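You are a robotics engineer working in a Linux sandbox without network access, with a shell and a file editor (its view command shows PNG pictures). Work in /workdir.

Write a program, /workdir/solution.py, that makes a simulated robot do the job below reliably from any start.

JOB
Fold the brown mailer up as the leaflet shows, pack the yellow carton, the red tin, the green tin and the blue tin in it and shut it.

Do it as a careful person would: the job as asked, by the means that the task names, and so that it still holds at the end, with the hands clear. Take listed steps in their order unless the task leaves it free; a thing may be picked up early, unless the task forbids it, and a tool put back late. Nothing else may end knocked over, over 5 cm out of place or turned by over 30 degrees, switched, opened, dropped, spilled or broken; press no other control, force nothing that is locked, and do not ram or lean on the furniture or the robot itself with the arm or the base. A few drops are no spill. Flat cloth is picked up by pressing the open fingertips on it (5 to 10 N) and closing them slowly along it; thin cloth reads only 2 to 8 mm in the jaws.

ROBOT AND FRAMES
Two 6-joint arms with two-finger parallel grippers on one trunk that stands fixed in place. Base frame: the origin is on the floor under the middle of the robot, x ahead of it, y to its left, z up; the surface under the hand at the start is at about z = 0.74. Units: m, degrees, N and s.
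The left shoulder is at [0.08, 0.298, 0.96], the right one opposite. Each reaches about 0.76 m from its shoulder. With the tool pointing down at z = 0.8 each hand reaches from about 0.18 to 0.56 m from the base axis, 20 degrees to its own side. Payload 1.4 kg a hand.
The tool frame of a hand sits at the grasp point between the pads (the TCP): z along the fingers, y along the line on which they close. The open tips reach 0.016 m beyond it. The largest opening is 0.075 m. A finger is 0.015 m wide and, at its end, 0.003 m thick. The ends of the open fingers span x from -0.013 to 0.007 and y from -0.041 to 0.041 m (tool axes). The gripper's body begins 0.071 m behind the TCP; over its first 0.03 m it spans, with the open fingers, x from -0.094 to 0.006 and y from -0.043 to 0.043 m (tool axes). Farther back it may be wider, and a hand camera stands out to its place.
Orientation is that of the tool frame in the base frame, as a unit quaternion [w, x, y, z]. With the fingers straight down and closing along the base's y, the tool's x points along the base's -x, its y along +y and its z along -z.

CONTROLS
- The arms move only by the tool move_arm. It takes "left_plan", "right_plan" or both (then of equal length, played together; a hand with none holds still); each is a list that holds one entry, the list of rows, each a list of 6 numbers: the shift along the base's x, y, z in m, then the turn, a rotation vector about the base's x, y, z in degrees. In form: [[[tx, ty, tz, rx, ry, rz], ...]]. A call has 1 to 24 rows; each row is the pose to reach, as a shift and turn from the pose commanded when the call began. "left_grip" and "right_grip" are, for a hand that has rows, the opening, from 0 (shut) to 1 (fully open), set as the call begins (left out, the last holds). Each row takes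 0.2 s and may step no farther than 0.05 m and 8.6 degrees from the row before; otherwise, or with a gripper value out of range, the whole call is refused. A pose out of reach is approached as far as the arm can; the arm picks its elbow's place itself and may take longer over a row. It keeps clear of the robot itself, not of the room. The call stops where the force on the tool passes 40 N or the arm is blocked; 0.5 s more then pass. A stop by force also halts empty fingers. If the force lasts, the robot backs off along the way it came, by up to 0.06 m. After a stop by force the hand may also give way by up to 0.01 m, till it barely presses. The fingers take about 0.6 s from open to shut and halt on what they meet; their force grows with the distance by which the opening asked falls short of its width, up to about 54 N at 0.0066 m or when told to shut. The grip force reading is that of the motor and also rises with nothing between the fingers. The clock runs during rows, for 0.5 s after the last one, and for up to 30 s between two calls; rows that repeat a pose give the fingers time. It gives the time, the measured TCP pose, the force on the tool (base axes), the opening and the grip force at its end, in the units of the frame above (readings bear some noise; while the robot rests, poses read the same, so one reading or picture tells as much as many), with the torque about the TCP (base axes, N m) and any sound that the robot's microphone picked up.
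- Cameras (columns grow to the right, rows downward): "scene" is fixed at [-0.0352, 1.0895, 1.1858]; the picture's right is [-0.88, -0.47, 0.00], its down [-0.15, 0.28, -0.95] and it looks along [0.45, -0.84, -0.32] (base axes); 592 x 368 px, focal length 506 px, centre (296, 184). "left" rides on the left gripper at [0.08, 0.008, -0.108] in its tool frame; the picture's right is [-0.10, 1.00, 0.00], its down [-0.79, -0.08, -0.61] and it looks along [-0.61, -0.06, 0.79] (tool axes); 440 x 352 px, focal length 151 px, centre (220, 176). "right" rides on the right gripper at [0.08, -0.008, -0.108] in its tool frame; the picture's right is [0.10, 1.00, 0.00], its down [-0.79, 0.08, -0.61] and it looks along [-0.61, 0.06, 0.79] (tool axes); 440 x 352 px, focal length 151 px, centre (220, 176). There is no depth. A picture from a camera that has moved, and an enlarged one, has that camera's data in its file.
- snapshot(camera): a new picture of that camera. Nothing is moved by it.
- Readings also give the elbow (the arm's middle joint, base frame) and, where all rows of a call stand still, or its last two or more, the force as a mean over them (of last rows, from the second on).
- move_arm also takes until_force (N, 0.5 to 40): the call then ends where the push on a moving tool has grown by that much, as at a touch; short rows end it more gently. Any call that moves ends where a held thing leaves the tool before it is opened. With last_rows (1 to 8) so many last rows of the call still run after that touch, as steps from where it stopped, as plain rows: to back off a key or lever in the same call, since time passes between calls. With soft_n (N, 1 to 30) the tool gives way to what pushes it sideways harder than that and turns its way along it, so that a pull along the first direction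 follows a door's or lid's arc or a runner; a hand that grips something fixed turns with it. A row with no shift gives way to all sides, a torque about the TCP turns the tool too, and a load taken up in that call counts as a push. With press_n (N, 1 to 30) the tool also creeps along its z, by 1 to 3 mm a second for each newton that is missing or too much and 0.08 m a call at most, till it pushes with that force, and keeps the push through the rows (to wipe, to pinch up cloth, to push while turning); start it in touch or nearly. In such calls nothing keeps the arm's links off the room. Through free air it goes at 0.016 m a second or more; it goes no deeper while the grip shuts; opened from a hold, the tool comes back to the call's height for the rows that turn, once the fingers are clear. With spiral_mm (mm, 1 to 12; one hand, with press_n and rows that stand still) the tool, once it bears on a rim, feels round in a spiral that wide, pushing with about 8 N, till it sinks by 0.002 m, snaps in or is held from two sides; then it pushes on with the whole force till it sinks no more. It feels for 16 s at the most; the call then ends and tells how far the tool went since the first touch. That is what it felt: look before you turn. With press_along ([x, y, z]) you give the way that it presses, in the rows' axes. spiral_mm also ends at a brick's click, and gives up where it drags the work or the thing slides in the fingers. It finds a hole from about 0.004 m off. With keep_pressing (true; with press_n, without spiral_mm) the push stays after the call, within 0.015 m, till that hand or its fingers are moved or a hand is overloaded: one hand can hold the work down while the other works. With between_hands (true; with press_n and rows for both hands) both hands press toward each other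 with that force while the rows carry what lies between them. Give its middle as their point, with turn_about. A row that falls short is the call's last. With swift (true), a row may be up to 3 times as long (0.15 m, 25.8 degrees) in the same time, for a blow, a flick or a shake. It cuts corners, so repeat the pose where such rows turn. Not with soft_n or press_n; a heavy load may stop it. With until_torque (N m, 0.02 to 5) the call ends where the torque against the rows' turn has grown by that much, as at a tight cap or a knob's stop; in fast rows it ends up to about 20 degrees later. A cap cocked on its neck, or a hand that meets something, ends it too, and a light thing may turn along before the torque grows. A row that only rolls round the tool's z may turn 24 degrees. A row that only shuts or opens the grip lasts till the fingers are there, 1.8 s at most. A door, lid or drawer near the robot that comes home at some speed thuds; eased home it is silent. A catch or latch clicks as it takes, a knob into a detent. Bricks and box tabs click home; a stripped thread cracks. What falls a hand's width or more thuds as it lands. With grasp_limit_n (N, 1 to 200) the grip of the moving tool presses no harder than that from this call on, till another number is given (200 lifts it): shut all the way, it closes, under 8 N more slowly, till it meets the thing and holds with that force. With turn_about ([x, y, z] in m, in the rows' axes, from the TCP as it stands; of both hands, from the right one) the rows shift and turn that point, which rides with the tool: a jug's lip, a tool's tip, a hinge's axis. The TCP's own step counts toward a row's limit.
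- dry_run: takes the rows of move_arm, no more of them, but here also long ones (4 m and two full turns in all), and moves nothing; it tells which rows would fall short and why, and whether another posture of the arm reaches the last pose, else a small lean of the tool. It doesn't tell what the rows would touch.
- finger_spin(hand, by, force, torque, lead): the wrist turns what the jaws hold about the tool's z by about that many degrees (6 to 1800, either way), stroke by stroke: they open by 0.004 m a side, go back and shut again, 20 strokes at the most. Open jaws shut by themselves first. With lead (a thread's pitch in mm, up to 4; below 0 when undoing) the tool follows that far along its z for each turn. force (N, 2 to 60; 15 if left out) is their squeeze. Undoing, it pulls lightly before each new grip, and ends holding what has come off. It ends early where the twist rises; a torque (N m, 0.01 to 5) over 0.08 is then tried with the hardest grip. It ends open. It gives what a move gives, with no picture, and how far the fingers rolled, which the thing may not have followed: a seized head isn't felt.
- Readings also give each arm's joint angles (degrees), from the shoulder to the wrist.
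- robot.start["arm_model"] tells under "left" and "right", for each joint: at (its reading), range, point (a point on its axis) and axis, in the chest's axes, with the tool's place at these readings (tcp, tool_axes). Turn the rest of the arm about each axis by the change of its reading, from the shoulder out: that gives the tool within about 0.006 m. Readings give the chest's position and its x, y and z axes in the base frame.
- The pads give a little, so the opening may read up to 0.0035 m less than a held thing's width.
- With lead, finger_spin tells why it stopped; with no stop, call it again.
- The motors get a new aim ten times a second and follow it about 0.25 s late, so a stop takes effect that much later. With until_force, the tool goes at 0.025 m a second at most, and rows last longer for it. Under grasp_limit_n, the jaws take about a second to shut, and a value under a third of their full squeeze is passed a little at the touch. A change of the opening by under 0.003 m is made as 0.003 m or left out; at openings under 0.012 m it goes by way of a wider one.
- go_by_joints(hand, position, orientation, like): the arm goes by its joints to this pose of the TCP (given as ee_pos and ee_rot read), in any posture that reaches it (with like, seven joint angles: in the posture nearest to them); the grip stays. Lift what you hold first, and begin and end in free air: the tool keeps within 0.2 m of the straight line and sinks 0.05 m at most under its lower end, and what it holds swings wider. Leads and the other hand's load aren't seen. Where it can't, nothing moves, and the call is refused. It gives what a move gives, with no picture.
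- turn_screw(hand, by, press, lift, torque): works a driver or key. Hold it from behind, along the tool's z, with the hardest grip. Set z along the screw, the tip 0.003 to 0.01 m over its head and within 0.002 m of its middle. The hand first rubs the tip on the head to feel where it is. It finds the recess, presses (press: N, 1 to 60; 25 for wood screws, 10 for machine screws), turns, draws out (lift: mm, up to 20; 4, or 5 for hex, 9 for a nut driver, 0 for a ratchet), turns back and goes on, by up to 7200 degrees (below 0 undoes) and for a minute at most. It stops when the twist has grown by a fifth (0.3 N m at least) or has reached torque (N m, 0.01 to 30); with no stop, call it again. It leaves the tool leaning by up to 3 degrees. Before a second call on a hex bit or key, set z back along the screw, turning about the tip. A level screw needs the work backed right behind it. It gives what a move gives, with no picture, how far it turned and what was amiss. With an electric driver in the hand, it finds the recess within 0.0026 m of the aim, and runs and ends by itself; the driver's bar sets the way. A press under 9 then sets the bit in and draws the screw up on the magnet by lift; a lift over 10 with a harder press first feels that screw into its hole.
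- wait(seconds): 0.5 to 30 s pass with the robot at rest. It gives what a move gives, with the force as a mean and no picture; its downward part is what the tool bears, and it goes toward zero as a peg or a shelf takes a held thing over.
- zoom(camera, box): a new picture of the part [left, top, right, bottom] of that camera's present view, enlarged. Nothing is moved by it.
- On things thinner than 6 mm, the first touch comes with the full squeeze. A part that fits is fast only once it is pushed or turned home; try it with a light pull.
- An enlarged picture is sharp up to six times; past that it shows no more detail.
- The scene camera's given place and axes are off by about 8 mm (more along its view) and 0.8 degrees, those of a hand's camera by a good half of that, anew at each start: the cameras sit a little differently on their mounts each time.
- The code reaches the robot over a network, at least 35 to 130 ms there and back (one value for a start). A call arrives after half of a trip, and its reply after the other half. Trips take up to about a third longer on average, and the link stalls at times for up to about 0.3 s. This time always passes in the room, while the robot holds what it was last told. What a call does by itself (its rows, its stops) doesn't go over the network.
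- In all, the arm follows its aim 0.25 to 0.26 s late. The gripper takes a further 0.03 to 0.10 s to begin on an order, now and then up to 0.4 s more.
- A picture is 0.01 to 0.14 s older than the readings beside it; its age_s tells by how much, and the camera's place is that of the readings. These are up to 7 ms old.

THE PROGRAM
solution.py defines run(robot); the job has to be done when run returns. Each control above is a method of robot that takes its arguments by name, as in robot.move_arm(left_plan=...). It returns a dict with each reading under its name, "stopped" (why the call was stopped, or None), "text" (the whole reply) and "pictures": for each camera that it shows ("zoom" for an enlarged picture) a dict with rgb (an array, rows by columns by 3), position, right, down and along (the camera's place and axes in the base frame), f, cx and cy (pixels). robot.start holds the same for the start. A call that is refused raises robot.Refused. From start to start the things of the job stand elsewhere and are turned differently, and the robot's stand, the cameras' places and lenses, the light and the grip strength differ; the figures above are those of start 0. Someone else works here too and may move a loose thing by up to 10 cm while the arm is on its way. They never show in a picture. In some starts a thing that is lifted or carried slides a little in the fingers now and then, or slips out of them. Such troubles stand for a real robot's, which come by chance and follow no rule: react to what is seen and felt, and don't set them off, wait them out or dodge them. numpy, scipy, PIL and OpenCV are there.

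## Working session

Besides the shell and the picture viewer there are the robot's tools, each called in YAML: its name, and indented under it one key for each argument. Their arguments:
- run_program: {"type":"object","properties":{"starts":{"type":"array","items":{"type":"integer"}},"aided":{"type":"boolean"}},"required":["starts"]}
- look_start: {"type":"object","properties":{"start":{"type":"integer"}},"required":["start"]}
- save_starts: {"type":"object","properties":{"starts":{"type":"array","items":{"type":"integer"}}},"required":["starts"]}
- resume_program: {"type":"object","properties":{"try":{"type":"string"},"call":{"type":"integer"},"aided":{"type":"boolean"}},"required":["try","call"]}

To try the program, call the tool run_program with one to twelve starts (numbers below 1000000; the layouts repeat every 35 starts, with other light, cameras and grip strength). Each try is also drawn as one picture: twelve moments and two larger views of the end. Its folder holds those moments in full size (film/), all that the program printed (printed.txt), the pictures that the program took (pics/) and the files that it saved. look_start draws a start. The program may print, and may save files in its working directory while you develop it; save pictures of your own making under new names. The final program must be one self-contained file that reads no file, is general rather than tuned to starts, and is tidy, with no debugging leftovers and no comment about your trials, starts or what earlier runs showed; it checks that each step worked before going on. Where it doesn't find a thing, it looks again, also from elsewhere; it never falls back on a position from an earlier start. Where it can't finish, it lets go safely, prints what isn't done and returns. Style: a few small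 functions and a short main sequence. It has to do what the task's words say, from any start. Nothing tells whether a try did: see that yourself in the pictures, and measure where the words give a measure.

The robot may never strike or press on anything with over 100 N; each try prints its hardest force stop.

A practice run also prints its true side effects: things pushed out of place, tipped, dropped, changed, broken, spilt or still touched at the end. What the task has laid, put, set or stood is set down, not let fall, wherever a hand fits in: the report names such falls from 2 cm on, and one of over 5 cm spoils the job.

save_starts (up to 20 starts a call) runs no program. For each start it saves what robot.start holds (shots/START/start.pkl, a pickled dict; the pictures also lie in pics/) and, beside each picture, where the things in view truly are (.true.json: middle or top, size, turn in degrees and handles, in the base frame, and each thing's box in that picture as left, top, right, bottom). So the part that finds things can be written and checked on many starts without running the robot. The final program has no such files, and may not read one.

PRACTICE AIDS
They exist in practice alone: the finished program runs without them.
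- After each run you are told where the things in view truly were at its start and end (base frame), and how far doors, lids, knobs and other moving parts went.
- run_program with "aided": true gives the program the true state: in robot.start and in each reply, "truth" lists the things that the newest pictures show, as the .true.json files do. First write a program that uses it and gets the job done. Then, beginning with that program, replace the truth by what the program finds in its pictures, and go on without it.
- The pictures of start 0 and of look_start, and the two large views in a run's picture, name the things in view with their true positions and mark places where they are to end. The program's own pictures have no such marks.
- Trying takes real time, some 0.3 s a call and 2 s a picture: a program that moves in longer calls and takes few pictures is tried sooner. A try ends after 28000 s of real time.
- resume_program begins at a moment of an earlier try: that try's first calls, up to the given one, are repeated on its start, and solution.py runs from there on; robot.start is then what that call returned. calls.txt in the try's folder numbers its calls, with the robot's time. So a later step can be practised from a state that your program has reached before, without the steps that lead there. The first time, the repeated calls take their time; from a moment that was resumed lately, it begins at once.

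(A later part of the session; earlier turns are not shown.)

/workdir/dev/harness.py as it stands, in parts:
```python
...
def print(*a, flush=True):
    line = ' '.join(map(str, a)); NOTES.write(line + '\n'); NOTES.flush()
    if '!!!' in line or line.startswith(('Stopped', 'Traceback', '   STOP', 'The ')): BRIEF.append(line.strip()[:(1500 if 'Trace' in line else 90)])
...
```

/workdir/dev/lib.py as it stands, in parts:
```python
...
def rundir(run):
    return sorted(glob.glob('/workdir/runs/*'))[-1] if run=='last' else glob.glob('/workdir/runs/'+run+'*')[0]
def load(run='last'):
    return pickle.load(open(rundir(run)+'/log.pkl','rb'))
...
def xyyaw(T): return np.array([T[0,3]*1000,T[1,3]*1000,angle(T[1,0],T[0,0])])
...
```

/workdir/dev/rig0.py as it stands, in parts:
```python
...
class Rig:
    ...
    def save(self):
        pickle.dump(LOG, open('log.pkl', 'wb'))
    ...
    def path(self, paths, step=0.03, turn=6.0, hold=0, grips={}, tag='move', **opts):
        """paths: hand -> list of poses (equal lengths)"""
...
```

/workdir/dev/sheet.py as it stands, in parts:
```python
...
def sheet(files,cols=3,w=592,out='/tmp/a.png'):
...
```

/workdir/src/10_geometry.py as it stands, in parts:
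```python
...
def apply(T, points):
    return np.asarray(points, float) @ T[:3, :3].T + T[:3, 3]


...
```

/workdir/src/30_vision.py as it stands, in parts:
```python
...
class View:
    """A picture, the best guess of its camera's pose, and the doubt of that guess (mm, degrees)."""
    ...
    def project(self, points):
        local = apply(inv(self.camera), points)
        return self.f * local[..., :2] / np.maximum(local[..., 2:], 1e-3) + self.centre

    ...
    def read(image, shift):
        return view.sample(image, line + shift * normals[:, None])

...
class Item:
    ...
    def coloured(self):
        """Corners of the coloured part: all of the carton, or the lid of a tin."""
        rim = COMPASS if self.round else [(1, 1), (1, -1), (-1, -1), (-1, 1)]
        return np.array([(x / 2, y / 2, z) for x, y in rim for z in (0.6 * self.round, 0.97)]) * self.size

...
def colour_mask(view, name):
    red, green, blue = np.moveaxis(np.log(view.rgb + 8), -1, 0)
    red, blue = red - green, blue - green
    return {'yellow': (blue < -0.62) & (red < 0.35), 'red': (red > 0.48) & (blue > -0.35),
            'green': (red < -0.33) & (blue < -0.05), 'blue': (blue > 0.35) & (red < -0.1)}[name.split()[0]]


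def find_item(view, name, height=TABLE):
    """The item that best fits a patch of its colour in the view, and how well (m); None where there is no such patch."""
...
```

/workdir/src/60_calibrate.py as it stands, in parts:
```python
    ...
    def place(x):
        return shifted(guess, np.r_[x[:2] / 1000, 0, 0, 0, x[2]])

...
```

```bash
cd /workdir; cat src/86_steps.py src/88_main.py; cat dev/harness.py dev/full.py dev/mk.sh dev/lib.py
```

```text
# ---------------------------------------------------------------- the steps of the leaflet

class Fold:
    """One step: the hands and strokes that can do it, the other hand's hold, and the crease angles that it leaves.

    It has worked where the first of these creases stands within the span, and is needless where that angle is enough.
    """

    def __init__(self, what, hands, ways, play, hold, leaves, span, locks=(), enough=np.inf):
        self.what, self.hands, self.ways, self.play, self.hold = what, hands, ways, play, hold
        self.crease, self.leaves, self.span, self.locks, self.enough = next(iter(leaves)), leaves, span, locks, enough

    def plan(self, cell):
        """The best stroke with its hold, and their score; None where there is no way."""
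        strokes, plans = [stroke for name in self.hands for stroke in self.ways(cell, cell.arms[name])], []
        for stroke in sorted(strokes, key=lambda stroke: -stroke.score):
            if self.hold is None:
                return stroke.score, stroke, None
            if not plans or stroke.score + 6 > max(plan[0] for plan in plans):
                plans += [(stroke.score + hold.score, stroke, hold)
                          for hold in self.hold.ways(cell, cell.other(stroke.arm), stroke.shapes, stroke.balls())]
        return max(plans, key=lambda plan: plan[0], default=None)

    def do(self, cell, stroke, hold):
        """Play the stroke, clear the hands away, and look at what came of it. Tells whether it has worked."""
        busy, played = (hold or stroke).arm, False
        cell.park(cell.other(busy))
        try:
            if hold:
                self.hold.take(cell, hold)
                busy = stroke.arm
            self.play(cell, stroke)
            played = True
        except Failed:
            withdraw(cell, busy)
        if hold and busy is stroke.arm:
            self.hold.leave(cell, hold.arm)
        spans = {name: (min(a, cell.mailer.angles[name]) - 12, max(a, cell.mailer.angles[name]) + 12) for name, a in self.leaves.items()}
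        cell.mailer = cell.mailer.folded(self.leaves if played else {})
        cell.inspect(spans)
        if not played or not self.span[0] <= cell.mailer.angles[self.crease] <= self.span[1]:
            return False
        cell.mailer = cell.mailer.folded(dict.fromkeys(self.locks, 90))
        cell.loose -= set(self.locks)
        return True


def withdraw(cell, arm):
    let_go(cell, arm, -0.05 * arm.tool[:3, 2], min(arm.gap + 0.02, FULL_GAP) if arm.gap > 0.001 else None)


def pry(name, width, alongs, roll, rest):
    return Fold('pry up the ' + name, SIDE, partial(pry_ways, name=name, width=width, alongs=alongs, best=roll), pry_up, None,
                {name: rest}, (11, 180))


def ear(side, end):
    return Fold(f'turn in the {side} {end} ear', [side], partial(ear_ways, end=end), partial(sweep, free=2, back=4, lag=0.01),
                Press((0, -0.02, 0.02), SIDE[side] * np.array([0, -0.03, -0.06])), {f'{side} {end} ear': 84, end: 82}, (62, 120))


def upright(name, enough):
    return Fold(f'set the {name} wall upright', SIDE, partial(upright_ways, name=name), partial(sweep, free=1, back=2, way=Z),
                Press((0, -0.02, 0.02), (0, -0.04, 0.04)), {name: 87}, (77, 105), enough=enough)


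def side_wall(side, hold):
    locks = [*side_angles(side, 90, 90, 90), side + ' front ear', side + ' back ear', 'front', 'back']
    return [Fold(f'raise the {side} side', [side], side_raise_ways, raise_side, hold, side_angles(side, 50, 50, 24), (35, 100)),
            Fold(f'roll over the {side} side', [side], side_roll_ways, roll_side, hold, side_angles(side, 90, 90, 90), (80, 100), locks)]


def wing(side):
    return Fold(f'fold the {side} wing', [side], wing_ways, fold_wing, Pinch(), {side + ' wing': 93}, (84, 112))


END_WALLS = [
    pry('right wing', 0.0568, near(0.017, 0.012, 1, 2), 42, 17),
    pry('front', 0.0646, {-0.05: 0, 0.05: 0, -0.075: 2, 0.075: 2}, 50, 26),
    Fold('fold up the front wall', SIDE, front_wall_ways, partial(sweep, free=2, back=5, most=1.3, way=Z),
         Press((0.04, 0.055), (0, -0.04, 0.04)), {'front': 87, 'left front ear': -20, 'right front ear': -20}, (77, 105)),
    Fold('lift the lid', ['right'], lid_lift_ways, partial(sweep, free=3, back=2, way=Z),
         Press((0, -0.015), (0.03, 0.06, 0)), {'back': 50, 'lid': 4, 'right wing': 25}, (36, 105)),
    Fold('fold up the back wall', ['right'], back_wall_ways, partial(sweep, free=2, back=5, most=1.3),
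         Press((0, 0.02, -0.02), (0.19, 0.205)), {'back': 88, 'right wing': 20, 'left back ear': -17, 'right back ear': -17}, (77, 105)),
    Fold('straighten the right wing', ['right'],
         partial(flap_ways, name='right wing', points={(0.205, 0.127): 0}, far={'right wing': -24}, rest={'right wing': -2}), turn_flap,
         Press((0, -0.02, 0.02), (0.06, 0.03, 0.15)), {'right wing': -2}, (-20, 8))]
SIDE_WALLS = [
    *[pry(side + ' inner', 0.0643, {0: 0, -0.008: 1}, 42, 18) for side in SIDE],
    upright('back', 82), upright('front', 80),
    *[ear(side, end) for side in SIDE for end in ('back', 'front')],
    upright('back', 85), upright('front', 85),
    *side_wall('left', Press((0, -0.02, 0.02), (-0.03, -0.06))), *side_wall('right', Pinch())]
FLAPS = [
    wing('left'), wing('right'),
    Fold('fold the tuck', SIDE, partial(flap_ways, name='tuck', points={(0.278, 0.06): 0, (0.278, 0.04): 1, (0.278, 0.02): 2},
                                        far={'tuck': 105, 'lid': -40}, rest={'tuck': 62, 'lid': 8}), turn_flap,
         Pinch(), {'tuck': 62, 'lid': -3}, (48, 95))]
LID = [Fold('shut the lid', SIDE, shut_ways, shut_lid, None, {'lid': 90, 'tuck': 90}, (84, 100))]


# ---------------------------------------------------------------- the job

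def places(xs, ys, yaws):
    """Places for the mailer, the best first; the arguments are families of values with costs."""
    return [on_table(x, y, yaw) for x, y, yaw, _ in sorted(choices(xs, ys, yaws), key=lambda mix: mix[-1])]


def next_stop(cell, goal):
    """Where the mailer can slide to on its way to the goal: the goal itself, a place short of the leaflet, or None."""
    def free(start, end):
        room = [cell.room_at(shape.rim()).min() for shape in cell.mailer.at(start).slid(end, 9)]
        return min(room) > min(room[0] - 0.004, 0.012) and room[-1] > 0.012 and cell.borne(end[:3, 3], 0.07)

    here, way = cell.mailer.place, offset(cell.mailer.place, goal)
    shares = sorted(itertools.product((1, 0.6, 0.3, 0), (1, 1.4), (1, 0.5, 0)), key=lambda share: np.abs(np.subtract(share, 1)).sum())
    stops = (shifted(here, way * [x, y, 0, 0, 0, yaw]) for x, y, yaw in shares)
    return next((stop for stop in stops if free(stop, goal) and free(here, stop)), None) if free(goal, goal) else None


def rehearse(cell, folds, place):
    """How many of these folds could be done in turn with the mailer at this place and the goods out of the way."""
    stage = copy.copy(cell)
    stage.mailer, stage.items, stage.variety = cell.mailer.at(place), {}, 0
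    for count, fold in enumerate(folds):
        if fold.plan(stage) is None:
            return count
        stage.mailer = stage.mailer.folded(fold.leaves)
    return len(folds)


def choose_place(cell, folds, candidates):
    """The number of the first place at which all of these folds can be done, or else the most of them."""
    counts = {}
    for number, place in enumerate(candidates):
        if next_stop(cell, place) is not None:
            counts[number] = rehearse(cell, folds, place)
            if counts[number] == len(folds) or len(counts) > 8 and any(counts.values()):
                break
    if not any(counts.values()):
        raise Failed(f'there is no room to {folds[0].what}')
    return max(counts, key=counts.get)


def bring(cell, goal):
    """Slide the mailer to a place, with the goods out of its way."""
    for _ in range(6):
        stop = next_stop(cell, goal)
        if stop is not None and clear_away(cell, cell.mailer.slid(stop, 7) + [cell.mailer.at(goal)]):
            cell.inspect()
        if stop is None or within(cell.mailer.place, goal, 0.012, 2.5):
            return
        ways, play = (pull_ways, pull) if cell.mailer.angles['left outer'] == 90 else (drag_ways, drag)
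        paths = (cell.mailer.slid(blend(cell.mailer.place, stop, share), 7) for share in (1, 0.6, 0.3))
        strokes = next(filter(None, (ways(cell, shapes) for shapes in paths)), None)
        if strokes is None:
            return
        try:
            play(cell, strokes)
            cell.mailer = strokes[0].shapes[-1]
        except Failed:
            for stroke in strokes:
                withdraw(cell, stroke.arm)
        cell.inspect()


def work(cell, folds, candidates):
    """Do these folds in turn, each in other ways till it has worked, and move the mailer where it leaves no room."""
    place = None
    for number, fold in enumerate(folds):
        untried = list(candidates)
        for cell.variety in (0, 3, 6, 6, 9, 9, 9):
            if cell.mailer.angles[fold.crease] >= fold.enough:
                break
            plan = place is not None and within(cell.mailer.place, place, 0.03, 10) and fold.plan(cell)
            if not plan:
                place = untried.pop(choose_place(cell, folds[number:], untried))
                bring(cell, place)
                plan = fold.plan(cell)
            if plan and fold.do(cell, *plan[1:]):
                break
        else:
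            raise Failed(f'the hands did not manage to {fold.what}')
    cell.variety = 0


def find_things(cell):
    calibrate(cell)
    locate(cell, GOODS)
    cell.inspect()


def fold_walls(cell):
    work(cell, END_WALLS, places({0.39: 0, 0.41: 1, 0.37: 1, 0.355: 3}, {-0.1: 0, -0.06: 0.6, -0.14: 0.5, -0.18: 2}, {-42: 0, -50: 0.7, -36: 1.2}))
    work(cell, SIDE_WALLS, places({0.39: 0, 0.405: 1.5, 0.375: 1.4, 0.35: 3}, near(-0.07, 0.04, 3, 0.5), {1: 0, 8: 1.5, -7: 2, 16: 4}))


def pack(cell):
    for name, (u, v) in PACKED.items():
        move_item(cell, name, [(0, cell.mailer.place @ pose([u, v, CARD]))])
    cell.items = {}
    cell.inspect()


def shut(cell):
    work(cell, FLAPS, [cell.mailer.place] + places(near(0.36, 0.02, 2, 1), near(-0.07, 0.04, 2, 0.5), near(0, 12, 1, 1.5)))
    work(cell, LID, places(near(0.36, 0.02, 2, 1), {-0.03: 0, -0.07: 0.5, -0.11: 2}, {-40: 0, -50: 0.7, -30: 1.2}))


def let_be(cell):
    """Set down what a hand holds, and bring both hands clear as far as may be."""
    for arm in cell.arms.values():
        try:
            if len(arm.load):
                lower(cell, arm, moved(arm.tool, (TABLE + 0.008 - arm.tip[2]) * Z))
                arm.load = np.zeros((0, 4))
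            withdraw(cell, arm)
            cell.park(arm)
        except Failed:
            print(f'The {arm.name} hand could not be brought clear.')


JOB = {'finding the things': find_things, 'folding the mailer': fold_walls, 'packing it': pack, 'shutting it': shut}


def run(robot):
    cell, left = Cell(robot), list(JOB)
    try:
        for step in JOB.values():
            step(cell)
            left.pop(0)
    except (Failed, robot.Refused) as why:
        print(f'Stopped, as {why}. Not done: {", ".join(left)}.')
        if cell.mailer is not None:
            let_be(cell)


import pickle, time, traceback, os, sys
np.set_printoptions(precision=1, suppress=True, linewidth=200)
LOG = []
T0 = time.time()
say, NOTES, BRIEF = print, open('notes.txt', 'w'), []
def print(*a, flush=True):
    line = ' '.join(map(str, a)); NOTES.write(line + '\n'); NOTES.flush()
    if '!!!' in line or line.startswith(('Stopped', 'Traceback', '   STOP', 'The ')): BRIEF.append(line.strip()[:(1500 if 'Trace' in line else 90)])
TRUE_NAMES = {'front wall': 'front', 'back wall': 'back', 'lid': 'lid'}
for _s in SIDE:
    TRUE_NAMES.update({_s + ' front ear': _s + ' front ear', _s + ' back ear': _s + ' back ear', _s + ' lid wing': _s + ' wing',
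                       _s + ' outer wall': _s + ' outer', _s + ' wall top': _s + ' top', _s + ' inner wall': _s + ' inner'})
def short(n): return ''.join(w[0] for w in n.split()).upper() if ' ' in n else n
def true_angles(truth):
    return {TRUE_NAMES.get(t['name'][13:], 'tuck'): t['now'] for t in truth or [] if 'now' in t}
def xyyaw(T): return np.array([T[0, 3] * 1000, T[1, 3] * 1000, angle(T[1, 0], T[0, 0])])
def fmt(a, least=1.5): return ' '.join(f'{short(k)}={v:.0f}' for k, v in a.items() if abs(v) > least)
def true_place(truth):
    m = [t for t in truth or [] if t['name'] == 'brown mailer']
    return (np.array([m[0]['centre'][0] * 1000, m[0]['centre'][1] * 1000, (m[0]['yaw'] + 270) % 360 - 180, m[0]['centre'][2] * 1000, m[0]['tilt']])) if m else None
def callers(n=3, skip=2):
    f = sys._getframe(skip); names = []
    while f and len(names) < n:
        if f.f_code.co_name not in ('follow', 'follow_both', 'play', 'call') and not f.f_code.co_name.startswith(('<', '_')): names.append(f.f_code.co_name)
        f = f.f_back
    return '<'.join(names)
class Spy:
    def __init__(self, robot):
        self._r, self.start, self.Refused, self.n, self.cell, self.truth, self.waited = robot, robot.start, robot.Refused, 0, None, None, 0
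    def __getattr__(self, name):
        def call(**kw):
            t = time.time(); r = getattr(self._r, name)(**kw); self.n += 1; self.waited += time.time() - t
            if r.get('pictures'): self.truth = r.get('truth')
            c = self.cell
            for line in r['text'].split('\n'):
                if any(w in line for w in ('click', 'thud', 'crack', 'sound', 'heard')): print('   SOUND', self.n, line, callers())
                if 'out of reach' in line and not r['stopped']: print('   REACH', self.n, line[:170], callers())
            if r['stopped']: print('   STOP', self.n, r['stopped'][:130], callers())
            e = dict(n=self.n, name=name, kw=kw, r={k: v for k, v in r.items() if k not in ('pictures', 'text')})
            if c is not None and r.get('pictures') and c.mailer is not None:
                e['pic'] = [{k: v for k, v in p.items() if k != 'rgb'} for p in r['pictures'].values()][0]
                e['cams'] = {h: a.camera for h, a in c.arms.items()} | {'scene': c.scene.camera}
                e['mailer'] = (c.mailer.place, dict(c.mailer.angles)); e['q'] = {h: a.q for h, a in c.arms.items()}
            LOG.append(e)
            return r
        return call
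def state_of(cell):
    scene = {k: v for k, v in cell.scene.__dict__.items() if k not in ('rgb', 'warmth', 'tone')}; scene['card'] = scene['card'].astype(np.int8)
    return dict(arms={h: dict(a.__dict__) for h, a in cell.arms.items()}, n=cell.robot.n, mailer=(cell.mailer.place, cell.mailer.angles),
                scene=scene, items={k: dict(v.__dict__) for k, v in cell.items.items()},
                rest={k: v for k, v in cell.__dict__.items() if k not in ('robot', 'arms', 'scene', 'mailer', 'items')})
def mark(cell, name):
    pickle.dump(state_of(cell), open(f'state_{cell.robot.n}.pkl', 'wb')); print(f'== {cell.robot.n} {name}  (real {time.time() - T0:.0f}, waited {cell.robot.waited:.0f})', flush=True)
def restore(spy, path):
    s = pickle.load(open(path, 'rb')); cell = Cell.__new__(Cell); cell.__dict__.update(s['rest']); cell.robot = spy; spy.n = s['n']
    def make(cls, d):
        o = cls.__new__(cls); o.__dict__.update(d); return o
    cell.arms = {h: make(Arm, d) for h, d in s['arms'].items()}; cell.scene = make(View, s['scene']); cell.mailer = Mailer(*s['mailer'])
    cell.items = {k: make(Item, d) for k, d in s['items'].items()}; spy.cell = cell
    return cell
def recent_truth(k=3):
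    t = {}
    for e in LOG[-k:]:
        if 'pic' in e: t.update({x['name']: x for x in e['r'].get('truth') or []})
    return list(t.values())
def peek(cell, tag, p=None, width=0.42):
    s = cell.scene; p = cell.mailer.place[:3, 3] + [0, 0, 0.05] if p is None else p
    u, v = s.project(p); w = s.f * width / apply(inv(s.camera), p)[2] / 2; h = w * 368 / 592
    u = np.clip(u, w, 592 - w); v = np.clip(v, h, 368 - h)
    cell.robot.zoom(camera='scene', box=[int(u - w), int(v - h), int(u + w), int(v + h)]); t = cell.robot.truth
    print(f'   [{cell.robot.n}] {tag}: {true_place(t)} {fmt(true_angles(t))}')
def wrap(owner, name):
    def deco(f):
        old = getattr(owner, name) if owner else globals()[name]
        def _new(*a, **k): return f(old, *a, **k)
        setattr(owner, name, _new) if owner else globals().__setitem__(name, _new)
    return deco
@wrap(Cell, 'play')
def _(old, self, postures, grip=None, **o):
    try:
        return old(self, postures, grip, **o)
    finally:
        with open('trace.txt', 'a') as t:
            for a in postures:
                tip = apply(inv(self.mailer.place), a.tip) * 1000
                t.write(f'{self.robot.n} {a.name[0]} n{len(postures[a])} tip{tip} miss{offset(a.aim, a.tool)[:3] * 1000} F{a.force} gap {a.gap * 1000:.1f} lead{a.lead} {callers()}\n')
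@wrap(Cell, '__init__')
def _(old, self, robot):
    old(self, robot); robot.cell = self
SHARE = [0]
@wrap(None, 'table_share')
def _(old, views, m):
    SHARE[0] = old(views, m)
    if SHARE[0] > 0.06: print(f'   poor fit {SHARE[0]:.3f}', xyyaw(m.place), fmt(m.angles))
    return SHARE[0]
@wrap(Cell, 'look')
def _(old, self, changes=()):
    was = {k: i.place for k, i in self.items.items()}
    v = old(self, changes)
    for k, i in self.items.items():
        if i.place is not was[k]: print('   item seen elsewhere', k, xyyaw(was[k]), xyyaw(i.place))
    pass; M = self.mailer; t = recent_truth(); ta = true_angles(t); tp = true_place(t)
    ang = ' '.join(f'{short(k)}={a:.0f}' + (f'({ta[k]:.0f})' if k in ta else '') for k, a in M.angles.items()
                   if (k in (changes or {}) or k in ta and abs(a - ta[k]) > 3.5 or not ta and changes and k in self.loose))
    print(f'   [{self.robot.n}] {callers(2)} {xyyaw(M.place)} err {None if tp is None else xyyaw(M.place) - tp[:3]} n{M.agree} s{SHARE[0]:.3f} {ang}')
    return v
@wrap(Fold, 'do')
def _(old, self, cell, s, h):
    mark(cell, f'{self.what} {s.arm.name} {s.score:.0f}' + (f'/{h.score:.0f}' if h else ''))
    ok = old(self, cell, s, h)
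    if not ok: print('   !!! NOT DONE', self.what, cell.robot.n)
    return ok
@wrap(None, 'withdraw')
def _(old, cell, arm):
    print('   !!! withdraw', arm.name, repr(sys.exc_info()[1])); return old(cell, arm)
@wrap(None, 'bring')
def _(old, cell, goal):
    mark(cell, f'bring {xyyaw(goal)}'); return old(cell, goal)
@wrap(None, 'rehearse')
def _(old, cell, folds, place):
    n = old(cell, folds, place)
    if n < len(folds): print('   rehearsal', xyyaw(place), 'fails at', folds[n].what)
    return n
@wrap(None, 'move_item')
def _(old, cell, name, targets):
    mark(cell, f'move {name} {xyyaw(cell.items[name].place)} -> {xyyaw(targets[0][1])}'); return old(cell, name, targets)
@wrap(None, 'plan_move')
def _(old, cell, name, targets):
    take, put = old(cell, name, targets); print(*((f'   plan {take.arm.name} {take.score:.0f} {put.score:.0f}', take.tools[0][:3, 2], put.tools[0][:3, 2]) if take else ['   !!! no plan'])); return take, put
@wrap(None, 'locate')
def _(old, cell, names, first=None):
    n = cell.robot.n; old(cell, names, first); t = {x['name']: x for x in recent_truth(cell.robot.n - n)}
    print(f'   [{cell.robot.n}] located', *[f'{k} {xyyaw(cell.items[k].place)}' + (f' err {(cell.items[k].place[:2, 3] - t[k]["centre"][:2]) * 1000} z {t[k]["centre"][2]:.3f} tilt {t[k].get("tilt")}' if k in t else '') for k in names])
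@wrap(None, 'lower')
def _(old, cell, arm, tool):
    ok = old(cell, arm, tool)
    if not ok: print('   !!! lower failed', cell.robot.n, offset(arm.tool, tool)[:3] * 1000)
    return ok
@wrap(None, 'learn_arms')
def _(old, cell):
    ok = old(cell); print('   learnt', ok, cell.robot.n, xyyaw(cell.mailer.place), *[f'\n     {a.errors} {(a.eye - a.mount)[:3, 3] * 1000}' for a in cell.arms.values()]); return ok
@wrap(None, 'calibrate')
def _(old, cell):
    old(cell); mark(cell, f'calibrated leaflet {xyyaw(cell.leaflet)} table {np.array(cell.table) * 1000}')
main = run
def run(robot):
    spy = Spy(robot)
    try:
        experiment(spy)
    except Exception:
        print(traceback.format_exc(limit=-6))
    finally:
        print(f'== end {spy.n} real {time.time() - T0:.0f} waited {spy.waited:.0f} cpu {time.process_time():.0f}')
        say(*BRIEF[-8:], f'end {spy.n} real {time.time() - T0:.0f} cpu {time.process_time():.0f}', sep='\n')
        pickle.dump(LOG, open('log.pkl', 'wb'))
def experiment(spy):
    main(spy)
#!/bin/bash
cd /workdir; cat src/[1-8]*.py dev/harness.py dev/${1:-e1}.py > solution.py; python3 -m py_compile solution.py
import glob,pickle,json,sys,os
for f in sorted(glob.glob('/workdir/src/*.py')): exec(open(f).read())
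from PIL import Image
np.set_printoptions(precision=2,suppress=True,linewidth=200)
def rundir(run):
    return sorted(glob.glob('/workdir/runs/*'))[-1] if run=='last' else glob.glob('/workdir/runs/'+run+'*')[0]
def load(run='last'):
    return pickle.load(open(rundir(run)+'/log.pkl','rb'))
def shot(s):
    d=pickle.load(open(f'/workdir/shots/{s}/start.pkl','rb')); T={}
    for c in ('scene','left','right'):
        for t in json.load(open(f'/workdir/shots/{s}/pics/000_{c}.true.json'))['things']: T[t['name']]=t
    return d,T
def xyyaw(T): return np.array([T[0,3]*1000,T[1,3]*1000,angle(T[1,0],T[0,0])])
def why_not(cell, arm, ways, shapes, gap=0, touched=(), ignored=(), beside=None, count=1, depth=0.03, top=6):
    cost, tools = (np.array(column) for column in zip(*ways)); joints = arm.joints_for(tools); reach = joint_room(joints).min(1)
    keep=np.nonzero(reach>3)[0][:1500]; print(len(ways),'ways',len(keep),'in reach; best reach',reach.max())
    if not len(keep):
        i=reach.argmax(); print(joints[i]); return []
    cats={}
    for step,shape in enumerate(shapes):
        centres, radii = balls = arm.balls(joints[keep, step], np.broadcast_to(gap,len(shapes))[step])
        back = np.r_[np.tile(TIP[2] - FINGER[:, 2], 2), np.ones(len(radii) - 2 * len(FINGER))]
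        g={'fixed':cell.fixed_gaps(balls),'table':(centres[..., 2] - TABLE - radii)[:, back > 0.03].min(1) * 2}
        for n in PANELS:
            if n in ignored: continue
            m=back>depth if n in touched else back>-1
            g[n]=(shape.clearance(centres[:,m],[n])-radii[m]).min(1)
        if beside is not None: g['beside']=(ball_gaps(coarse(balls), beside) - 0.014) / 2
        for k,v in g.items(): cats[k,step]=v
    keys=list(cats); A=np.array([cats[k] for k in keys])*1000
    for j in np.argsort(-A.min(0))[:top]:
        o=np.argsort(A[:,j])[:4]; print(keep[j],'cost',cost[keep[j]],'reach %.0f'%reach[keep[j]],tools[keep[j],0,:3,2],tools[keep[j],0,:3,0],[(keys[i],round(A[i,j],1)) for i in o])
    return []
def state(run,n):
    s=pickle.load(open(f'{rundir(run)}/state_{n}.pkl','rb')); cell=Cell.__new__(Cell); cell.__dict__.update(s['rest'])
    def make(cls,d):
        o=cls.__new__(cls); o.__dict__.update(d); return o
    cell.arms={h:make(Arm,d) for h,d in s['arms'].items()}; cell.scene=make(View,s['scene']); cell.mailer=Mailer(*s['mailer'])
    cell.items={k:make(Item,d) for k,d in s['items'].items()}
    return cell
def fmt(a): return ' '.join(f'{k}={v:.0f}' for k,v in a.items() if abs(v)>1.5)
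```

```bash
cd /workdir; for s in 14 2 6 0; do echo "--- $s"; tail -22 runs/074_start$s/notes.txt | cut -c1-230; done
```

```text
--- 14
   learnt True 74 [367.6  43.2  -2.6] 
     [ 0.3 -0.4  0.5 -0.  -0.2 -2.1 -1.1  0.2 -1.2  0.6 -0.2 -0.1 -3.3 -0.3  4.2 -0.  -0.1  0.1] [-4.5 -1.2  4.6] 
     [-0.4  0.2  0.4  1.5 -0.9  1.5  1.1 -0.2 -1.8 -0.8 -0.7 -0.1 -5.5 -2.5  4.7 -0.1 -0.1  0. ] [-6.7 -2.4  5.4]
== 75 calibrated leaflet [592.4 252.6   2. ] table [165. 805.]  (real 141, waited 113)
Stopped, as the yellow carton is nowhere to be seen. Not done: finding the things, folding the mailer, packing it, shutting it.
   !!! withdraw left Failed('the yellow carton is nowhere to be seen')
   !!! withdraw right Failed('the yellow carton is nowhere to be seen')
== end 106 real 178 waited 148 cpu 26
--- 2
   learnt True 53 [303.7 -21.2  -6.6] 
     [-1.4 -0.4  0.4  4.   0.2 -2.7  3.3 -1.9 -2.7  0.6 -0.1  0.3  2.   2.4 -7.7 -0.1 -0.1  0.1] [ 0.6  2.1 -8. ] 
     [ 1.1  0.8  0.9 -2.7 -0.8 -1.2 -3.3  1.9  2.7 -0.7 -1.2  0.3 -0.8 -7.6 -5.3  0.1  0.1 -0. ] [-2.2 -7.5 -3.5]
== 54 calibrated leaflet [557.2 188.7   6. ] table [150. 795.]  (real 96, waited 76)
   [61] located yellow carton [ 387.3 -396.3  -20.8] err [10.3  9.7] z 0.751 tilt 0 red tin [384.4 287.1   5.6] err [-13.6  14.1] z 0.750 tilt 0 green tin [435.6 194.3  -3.8] err [-12.4  16.3] z 0.750 tilt 0 blue tin [ 263.1 -334.
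   [66] inspect<find_things [304.8 -21.4  -7.1] err [-4.2  6.6  0.9] n725 s0.001 
== 66 bring [ 390. -100.  -42.]  (real 112, waited 88)
== 66 move green tin [435.6 194.3  -3.8] -> [380. 400.   0.]  (real 112, waited 88)
   plan left 12 12 [ 0.  0. -1.] [ 0.  0. -1.]
   [70] located green tin [436.6 192.4   3.9] err [-11.4  14.4] z 0.750 tilt 0
   [88] located green tin [381.9 399.7  -3.8] err [-16.1  12.7] z 0.750 tilt 0
== 88 move blue tin [ 263.1 -334.2    3.2] -> [ 340. -520.    0.]  (real 138, waited 113)
   plan right 12 12 [ 0.  0. -1.] [ 0.  0. -1.]
   [92] located blue tin [ 261.7 -334.4    2.8] err [2.7 4.6] z 0.750 tilt 0
   [108] located blue tin [ 340.9 -521.7   -0.8] err [10.9  6.3] z 0.750 tilt 0
== 108 move yellow carton [ 387.3 -396.3  -20.8] -> [ 460. -520.    0.]  (real 158, waited 133)
   plan right 12 12 [ 0.  0. -1.] [ 0.  0. -1.]
Stopped, as the yellow carton is nowhere to be seen. Not done: folding the mailer, packing it, shutting it.
   !!! withdraw left Failed('the yellow carton is nowhere to be seen')
   !!! withdraw right Failed('the yellow carton is nowhere to be seen')
   REACH 140 right hand out of reach, approached as far as the arm can: row 5 (row 5: joint 4 at its end (1 is at the shoulder); short by 0.004 m and 0.0 degrees) let_go<withdraw<let_be
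== end 141 real 198 waited 171 cpu 23
--- 6
   learnt True 50 [440.  -17.3   8.8] 
     [-0.1  0.   0.3 -0.9 -2.3 -1.5 -1.   4.3 -0.7  0.6 -0.3  0.   5.7  1.5 -8.9 -0.  -0.3  0. ] [ 4.6  1.8 -7.1] 
     [-0.7  0.5  0.   1.5 -2.2  4.6  1.  -4.3  0.1 -0.5 -0.3 -0.2  1.5  4.2  0.4  0.2 -0.   0.1] [0.4 4.2 0.7]
== 51 calibrated leaflet [679.6 124.6   8. ] table [255. 910.]  (real 92, waited 75)
Stopped, as the yellow carton is nowhere to be seen. Not done: finding the things, folding the mailer, packing it, shutting it.
   !!! withdraw left Failed('the yellow carton is nowhere to be seen')
   !!! withdraw right Failed('the yellow carton is nowhere to be seen')
== end 82 real 138 waited 119 cpu 16
--- 0
   learnt True 55 [391.6  91.7 -10.4] 
     [-0.3 -0.5  1.3  0.   0.4 -0.8  1.2 -2.6 -1.3  0.3 -0.3  0.1  1.2  0.6  2.2  0.2 -0.   0. ] [0.7 0.4 2.9] 
     [ 0.4 -0.6  0.4 -0.5  0.9 -1.8 -1.2  2.6 -0.3 -0.6  0.1  0.1 -3.4 -0.6  1.1  0.4 -0.2 -0. ] [-4.3 -1.2  1.9]
== 56 calibrated leaflet [495.2 288.   -4. ] table [120. 755.]  (real 90, waited 72)
Stopped, as the yellow carton is nowhere to be seen. Not done: finding the things, folding the mailer, packing it, shutting it.
   !!! withdraw left Failed('the yellow carton is nowhere to be seen')
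   !!! withdraw right Failed('the yellow carton is nowhere to be seen')
== end 87 real 136 waited 116 cpu 16
```

```bash
cd /workdir; ls runs/074_start2/pics | tail -30; cat dev/sheet.py; cat runs/074_start2/pics/$(ls runs/074_start2/pics | grep json | tail -1) | head -30; tail -12 runs/074_start2/calls.txt | cut -c1-200
```

```text
081_zoom.json
081_zoom.png
086_left.json
086_left.png
108_left.json
108_left.png
112_right.json
112_right.png
131_right.json
131_right.png
134_right.json
134_right.png
135_left.json
135_left.png
137_right.json
137_right.png
141_left.json
141_left.png
144_right.json
144_right.png
148_left.json
148_left.png
151_right.json
151_right.png
155_left.json
155_left.png
158_right.json
158_right.png
162_left.json
162_left.png
import sys,glob,os
from PIL import Image,ImageDraw
def sheet(files,cols=3,w=592,out='/tmp/a.png'):
    ims=[Image.open(f).convert('RGB') for f in files]
    ims=[i.resize((w,int(i.height*w/i.width)),Image.LANCZOS) for i in ims]
    rows=[ims[i:i+cols] for i in range(0,len(ims),cols)]
    W=Image.new('RGB',(w*cols,sum(max(i.height for i in r) for r in rows)))
    y=0;k=0;d=ImageDraw.Draw(W)
    for r in rows:
        for j,i in enumerate(r):
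            W.paste(i,(j*w,y)); d.text((j*w+3,y+3),os.path.basename(files[k])[:-4],fill=(255,255,0)); k+=1
        y+=max(i.height for i in r)
    W.save(out); print(W.size,len(files))
if __name__=='__main__':
    run=sorted(glob.glob('/workdir/runs/*'))[-1] if sys.argv[1]=='last' else glob.glob('/workdir/runs/'+sys.argv[1]+'*')[0]
    fs=[f for f in sorted(glob.glob(run+'/pics/*.png'),key=lambda f:int(os.path.basename(f).split('_')[0])) if not os.path.basename(f).startswith('000')]
    sl=slice(*[int(p) if p else None for p in sys.argv[2].split(':')]) if len(sys.argv)>2 else slice(None)
    sheet(fs[sl],int(sys.argv[3]) if len(sys.argv)>3 else 3,int(sys.argv[4]) if len(sys.argv)>4 else 592)
{"position": [0.2017, 0.0941, 1.0898], "right": [0.9963, -0.0054, 0.0855], "down": [-0.0626, -0.727, 0.6837], "along": [0.0584, -0.6866, -0.7247], "f": 151.2, "cx": 220.0, "cy": 176.0, "age_s": 0.02}130 230.8 s move_arm
131 235.0 s move_arm
132 235.0 s snapshot
133 239.0 s move_arm
134 242.8 s move_arm
135 242.8 s snapshot
136 244.2 s move_arm
137 245.7 s move_arm
138 249.3 s move_arm
139 250.7 s move_arm
140 252.2 s move_arm
141 253.6 s move_arm
```

```bash
cd /workdir; python3 -c "
import sys; sys.path.insert(0,'dev')
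from sheet import sheet
r='runs/074_start2/pics/'
sheet([r+f for f in ['108_left.png','112_right.png','131_right.png','134_right.png','137_right.png','141_left.png']],3,520)"
```

```text
(1560, 832) 6
```

View /tmp/a.png

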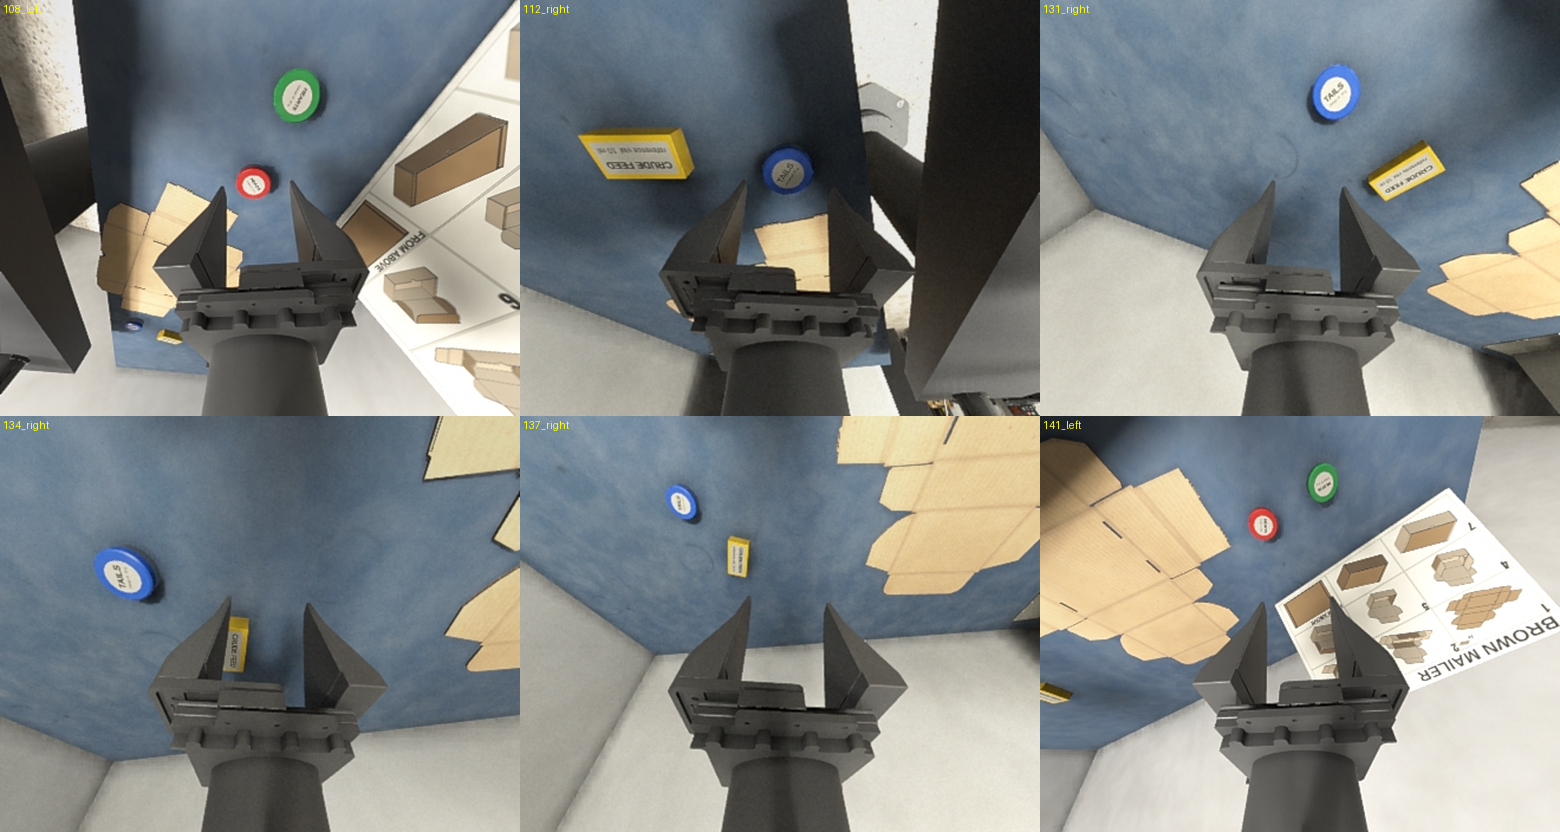

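```bash
cd /workdir; cat > dev/t9.py <<'E'
exec(open('/workdir/dev/lib.py').read())
def pics_of(run):
    """pairs (log entry, png)"""
    L=[e for e in load(run) if e['name'] in('snapshot','zoom')]
    fs=[f for f in sorted(glob.glob(rundir(run)+'/pics/*.png'),key=lambda f:int(os.path.basename(f).split('_')[0])) if not os.path.basename(f).startswith('000')]
    return L,fs
if __name__=='__main__':
    L,fs=pics_of(sys.argv[1]); print(len(L),len(fs))
    for e,f in zip(L,fs):
        if e['name']!='snapshot' or e['kw']['camera']=='scene' or 'pic' not in e or e['n']<int(sys.argv[2]): continue
        pic=dict(e['pic'],rgb=np.array(Image.open(f).convert('RGB')))
        v=View(pic,e['cams'][e['kw']['camera']])
        t={x['name']:x for x in e['r'].get('truth') or []}
        for n in ['yellow carton']:
            it,miss=find_item(v,n)
            print(e['n'],os.path.basename(f),colour_mask(v,n).sum(),round(miss*1000,1),None if it is None else xyyaw(it.place), t.get(n,{}).get('centre'),t.get(n,{}).get('yaw'),t.get(n,{}).get('size'))
E
python3 dev/t9.py 074_start2 55; python3 dev/t9.py 074_start14 75
```

```text
50 50
55 068_left.png 0 inf None [0.377, -0.406, 0.751] -22.0 [0.075, 0.04, 0.022]
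56 069_right.png 176 5.9 [ 384.56 -397.76  -18.56] [0.377, -0.406, 0.751] -22.0 [0.075, 0.04, 0.022]
58 072_left.png 180 6.2 [ 381.53 -384.07  -43.39] [0.377, -0.406, 0.751] -22.0 [0.075, 0.04, 0.022]
61 076_right.png 264 3.1 [ 387.27 -396.33  -20.83] [0.377, -0.406, 0.751] -22.0 [0.075, 0.04, 0.022]
64 079_left.png 35 9.0 [ 382.79 -398.06  125.38] [0.377, -0.406, 0.751] -22.0 [0.075, 0.04, 0.022]
65 080_right.png 0 inf None [0.377, -0.406, 0.751] -22.0 [0.075, 0.04, 0.022]
70 086_left.png 112 15.7 [464.03 187.54 166.29] [0.377, -0.406, 0.751] -22.0 [0.075, 0.04, 0.022]
88 108_left.png 90 7.8 [ 379.41 -375.77  116.52] [0.377, -0.406, 0.751] -22.0 [0.075, 0.04, 0.022]
92 112_right.png 1602 1.0 [ 384.7  -396.68  -21.83] [0.377, -0.406, 0.751] -22.0 [0.075, 0.04, 0.022]
108 131_right.png 625 2.2 [ 387.21 -396.16  -17.84] [0.377, -0.406, 0.751] -22.0 [0.075, 0.04, 0.022]
111 134_right.png 303 8.2 [ 464.3  -452.56  -22.04] [0.444, -0.472, 0.751] -24.0 [0.075, 0.04, 0.022]
112 135_left.png 0 inf None [0.444, -0.472, 0.751] -24.0 [0.075, 0.04, 0.022]
114 137_right.png 146 7.1 [ 458.4  -462.73  -23.  ] [0.444, -0.472, 0.751] -24.0 [0.075, 0.04, 0.022]
117 141_left.png 160 9.7 [ 455.26 -436.44  -59.78] [0.444, -0.472, 0.751] -24.0 [0.075, 0.04, 0.022]
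120 144_right.png 130 7.3 [ 459.05 -461.26  -20.96] [0.444, -0.472, 0.751] -24.0 [0.075, 0.04, 0.022]
123 148_left.png 30 8.9 [ 447.01 -417.67  122.25] [0.444, -0.472, 0.751] -24.0 [0.075, 0.04, 0.022]
126 151_right.png 0 inf None [0.444, -0.472, 0.751] -24.0 [0.075, 0.04, 0.022]
129 155_left.png 132 14.2 [ 474.87 -468.25  109.08] [0.444, -0.472, 0.751] -24.0 [0.075, 0.04, 0.022]
132 158_right.png 45 19.6 [-176.9  1912.16   97.19] [0.444, -0.472, 0.751] -24.0 [0.075, 0.04, 0.022]
135 162_left.png 0 inf None [0.444, -0.472, 0.751] -24.0 [0.075, 0.04, 0.022]
47 47
76 097_left.png 24 17.8 [ 524.28 -180.31  119.43] [0.529, -0.175, 0.751] -54.0 [0.075, 0.04, 0.022]
77 098_right.png 109 12.3 [ 512.66 -176.31   72.78] [0.529, -0.175, 0.751] -54.0 [0.075, 0.04, 0.022]
79 100_left.png 175 7.7 [ 526.34 -171.86  126.88] [0.529, -0.175, 0.751] -54.0 [0.075, 0.04, 0.022]
82 104_right.png 120 10.2 [ 522.1  -184.76  -11.14] [0.529, -0.175, 0.751] -54.0 [0.075, 0.04, 0.022]
85 107_left.png 183 12.0 [ 521.89 -155.41  127.38] [0.529, -0.175, 0.751] -54.0 [0.075, 0.04, 0.022]
88 111_right.png 101 13.2 [ 512.46 -183.51   82.49] [0.529, -0.175, 0.751] -54.0 [0.075, 0.04, 0.022]
91 114_left.png 305 12.8 [ 530.77 -167.46  122.8 ] [0.529, -0.175, 0.751] -54.0 [0.075, 0.04, 0.022]
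94 118_right.png 169 13.0 [ 503.09 -192.76  116.77] [0.529, -0.175, 0.751] -54.0 [0.075, 0.04, 0.022]
97 122_left.png 27 20.0 [ 529.41 -179.16  130.52] [0.529, -0.175, 0.751] -54.0 [0.075, 0.04, 0.022]
100 125_right.png 316 6.4 [ 521.46 -177.26  127.74] [0.529, -0.175, 0.751] -54.0 [0.075, 0.04, 0.022]
```

```bash
cd /workdir; cat > dev/t10.py <<'E'
exec(open('/workdir/dev/t9.py').read().split("if __name__")[0])
tiles=[]
for run,ns in [('074_start2',[56,61,92,114,120,117]),('074_start14',[79,82,88,91,94,100])]:
    L,fs=pics_of(run)
    for e,f in zip(L,fs):
        if e['n'] not in ns: continue
        pic=dict(e['pic'],rgb=np.array(Image.open(f).convert('RGB')))
        v=View(pic,e['cams'][e['kw']['camera']]); it,miss=find_item(v,'yellow carton')
        u,w=np.int32(v.project(it.place[:3,3]+0.01*Z)); 
        P=np.pad(pic['rgb'],((40,40),(40,40),(0,0))); M=np.pad(colour_mask(v,'yellow carton'),40)
        a=cv2.resize(P[w+10:w+70,u+10:u+70],(240,240),interpolation=cv2.INTER_NEAREST); m=cv2.resize(np.uint8(M[w+10:w+70,u+10:u+70]*255),(240,240),interpolation=cv2.INTER_NEAREST)
        for p in v.project(apply(it.place,it.coloured())): cv2.circle(a,tuple(np.int32((p-[u-30,w-30]+.5)*4)),2,(255,0,0),-1)
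        tiles.append(np.vstack([a,np.dstack([m]*3)]))
Image.fromarray(np.vstack([np.hstack(tiles[:6]),np.hstack(tiles[6:])])).save('/tmp/a.png')
E
python3 dev/t10.py
```

```text
(no output)
```

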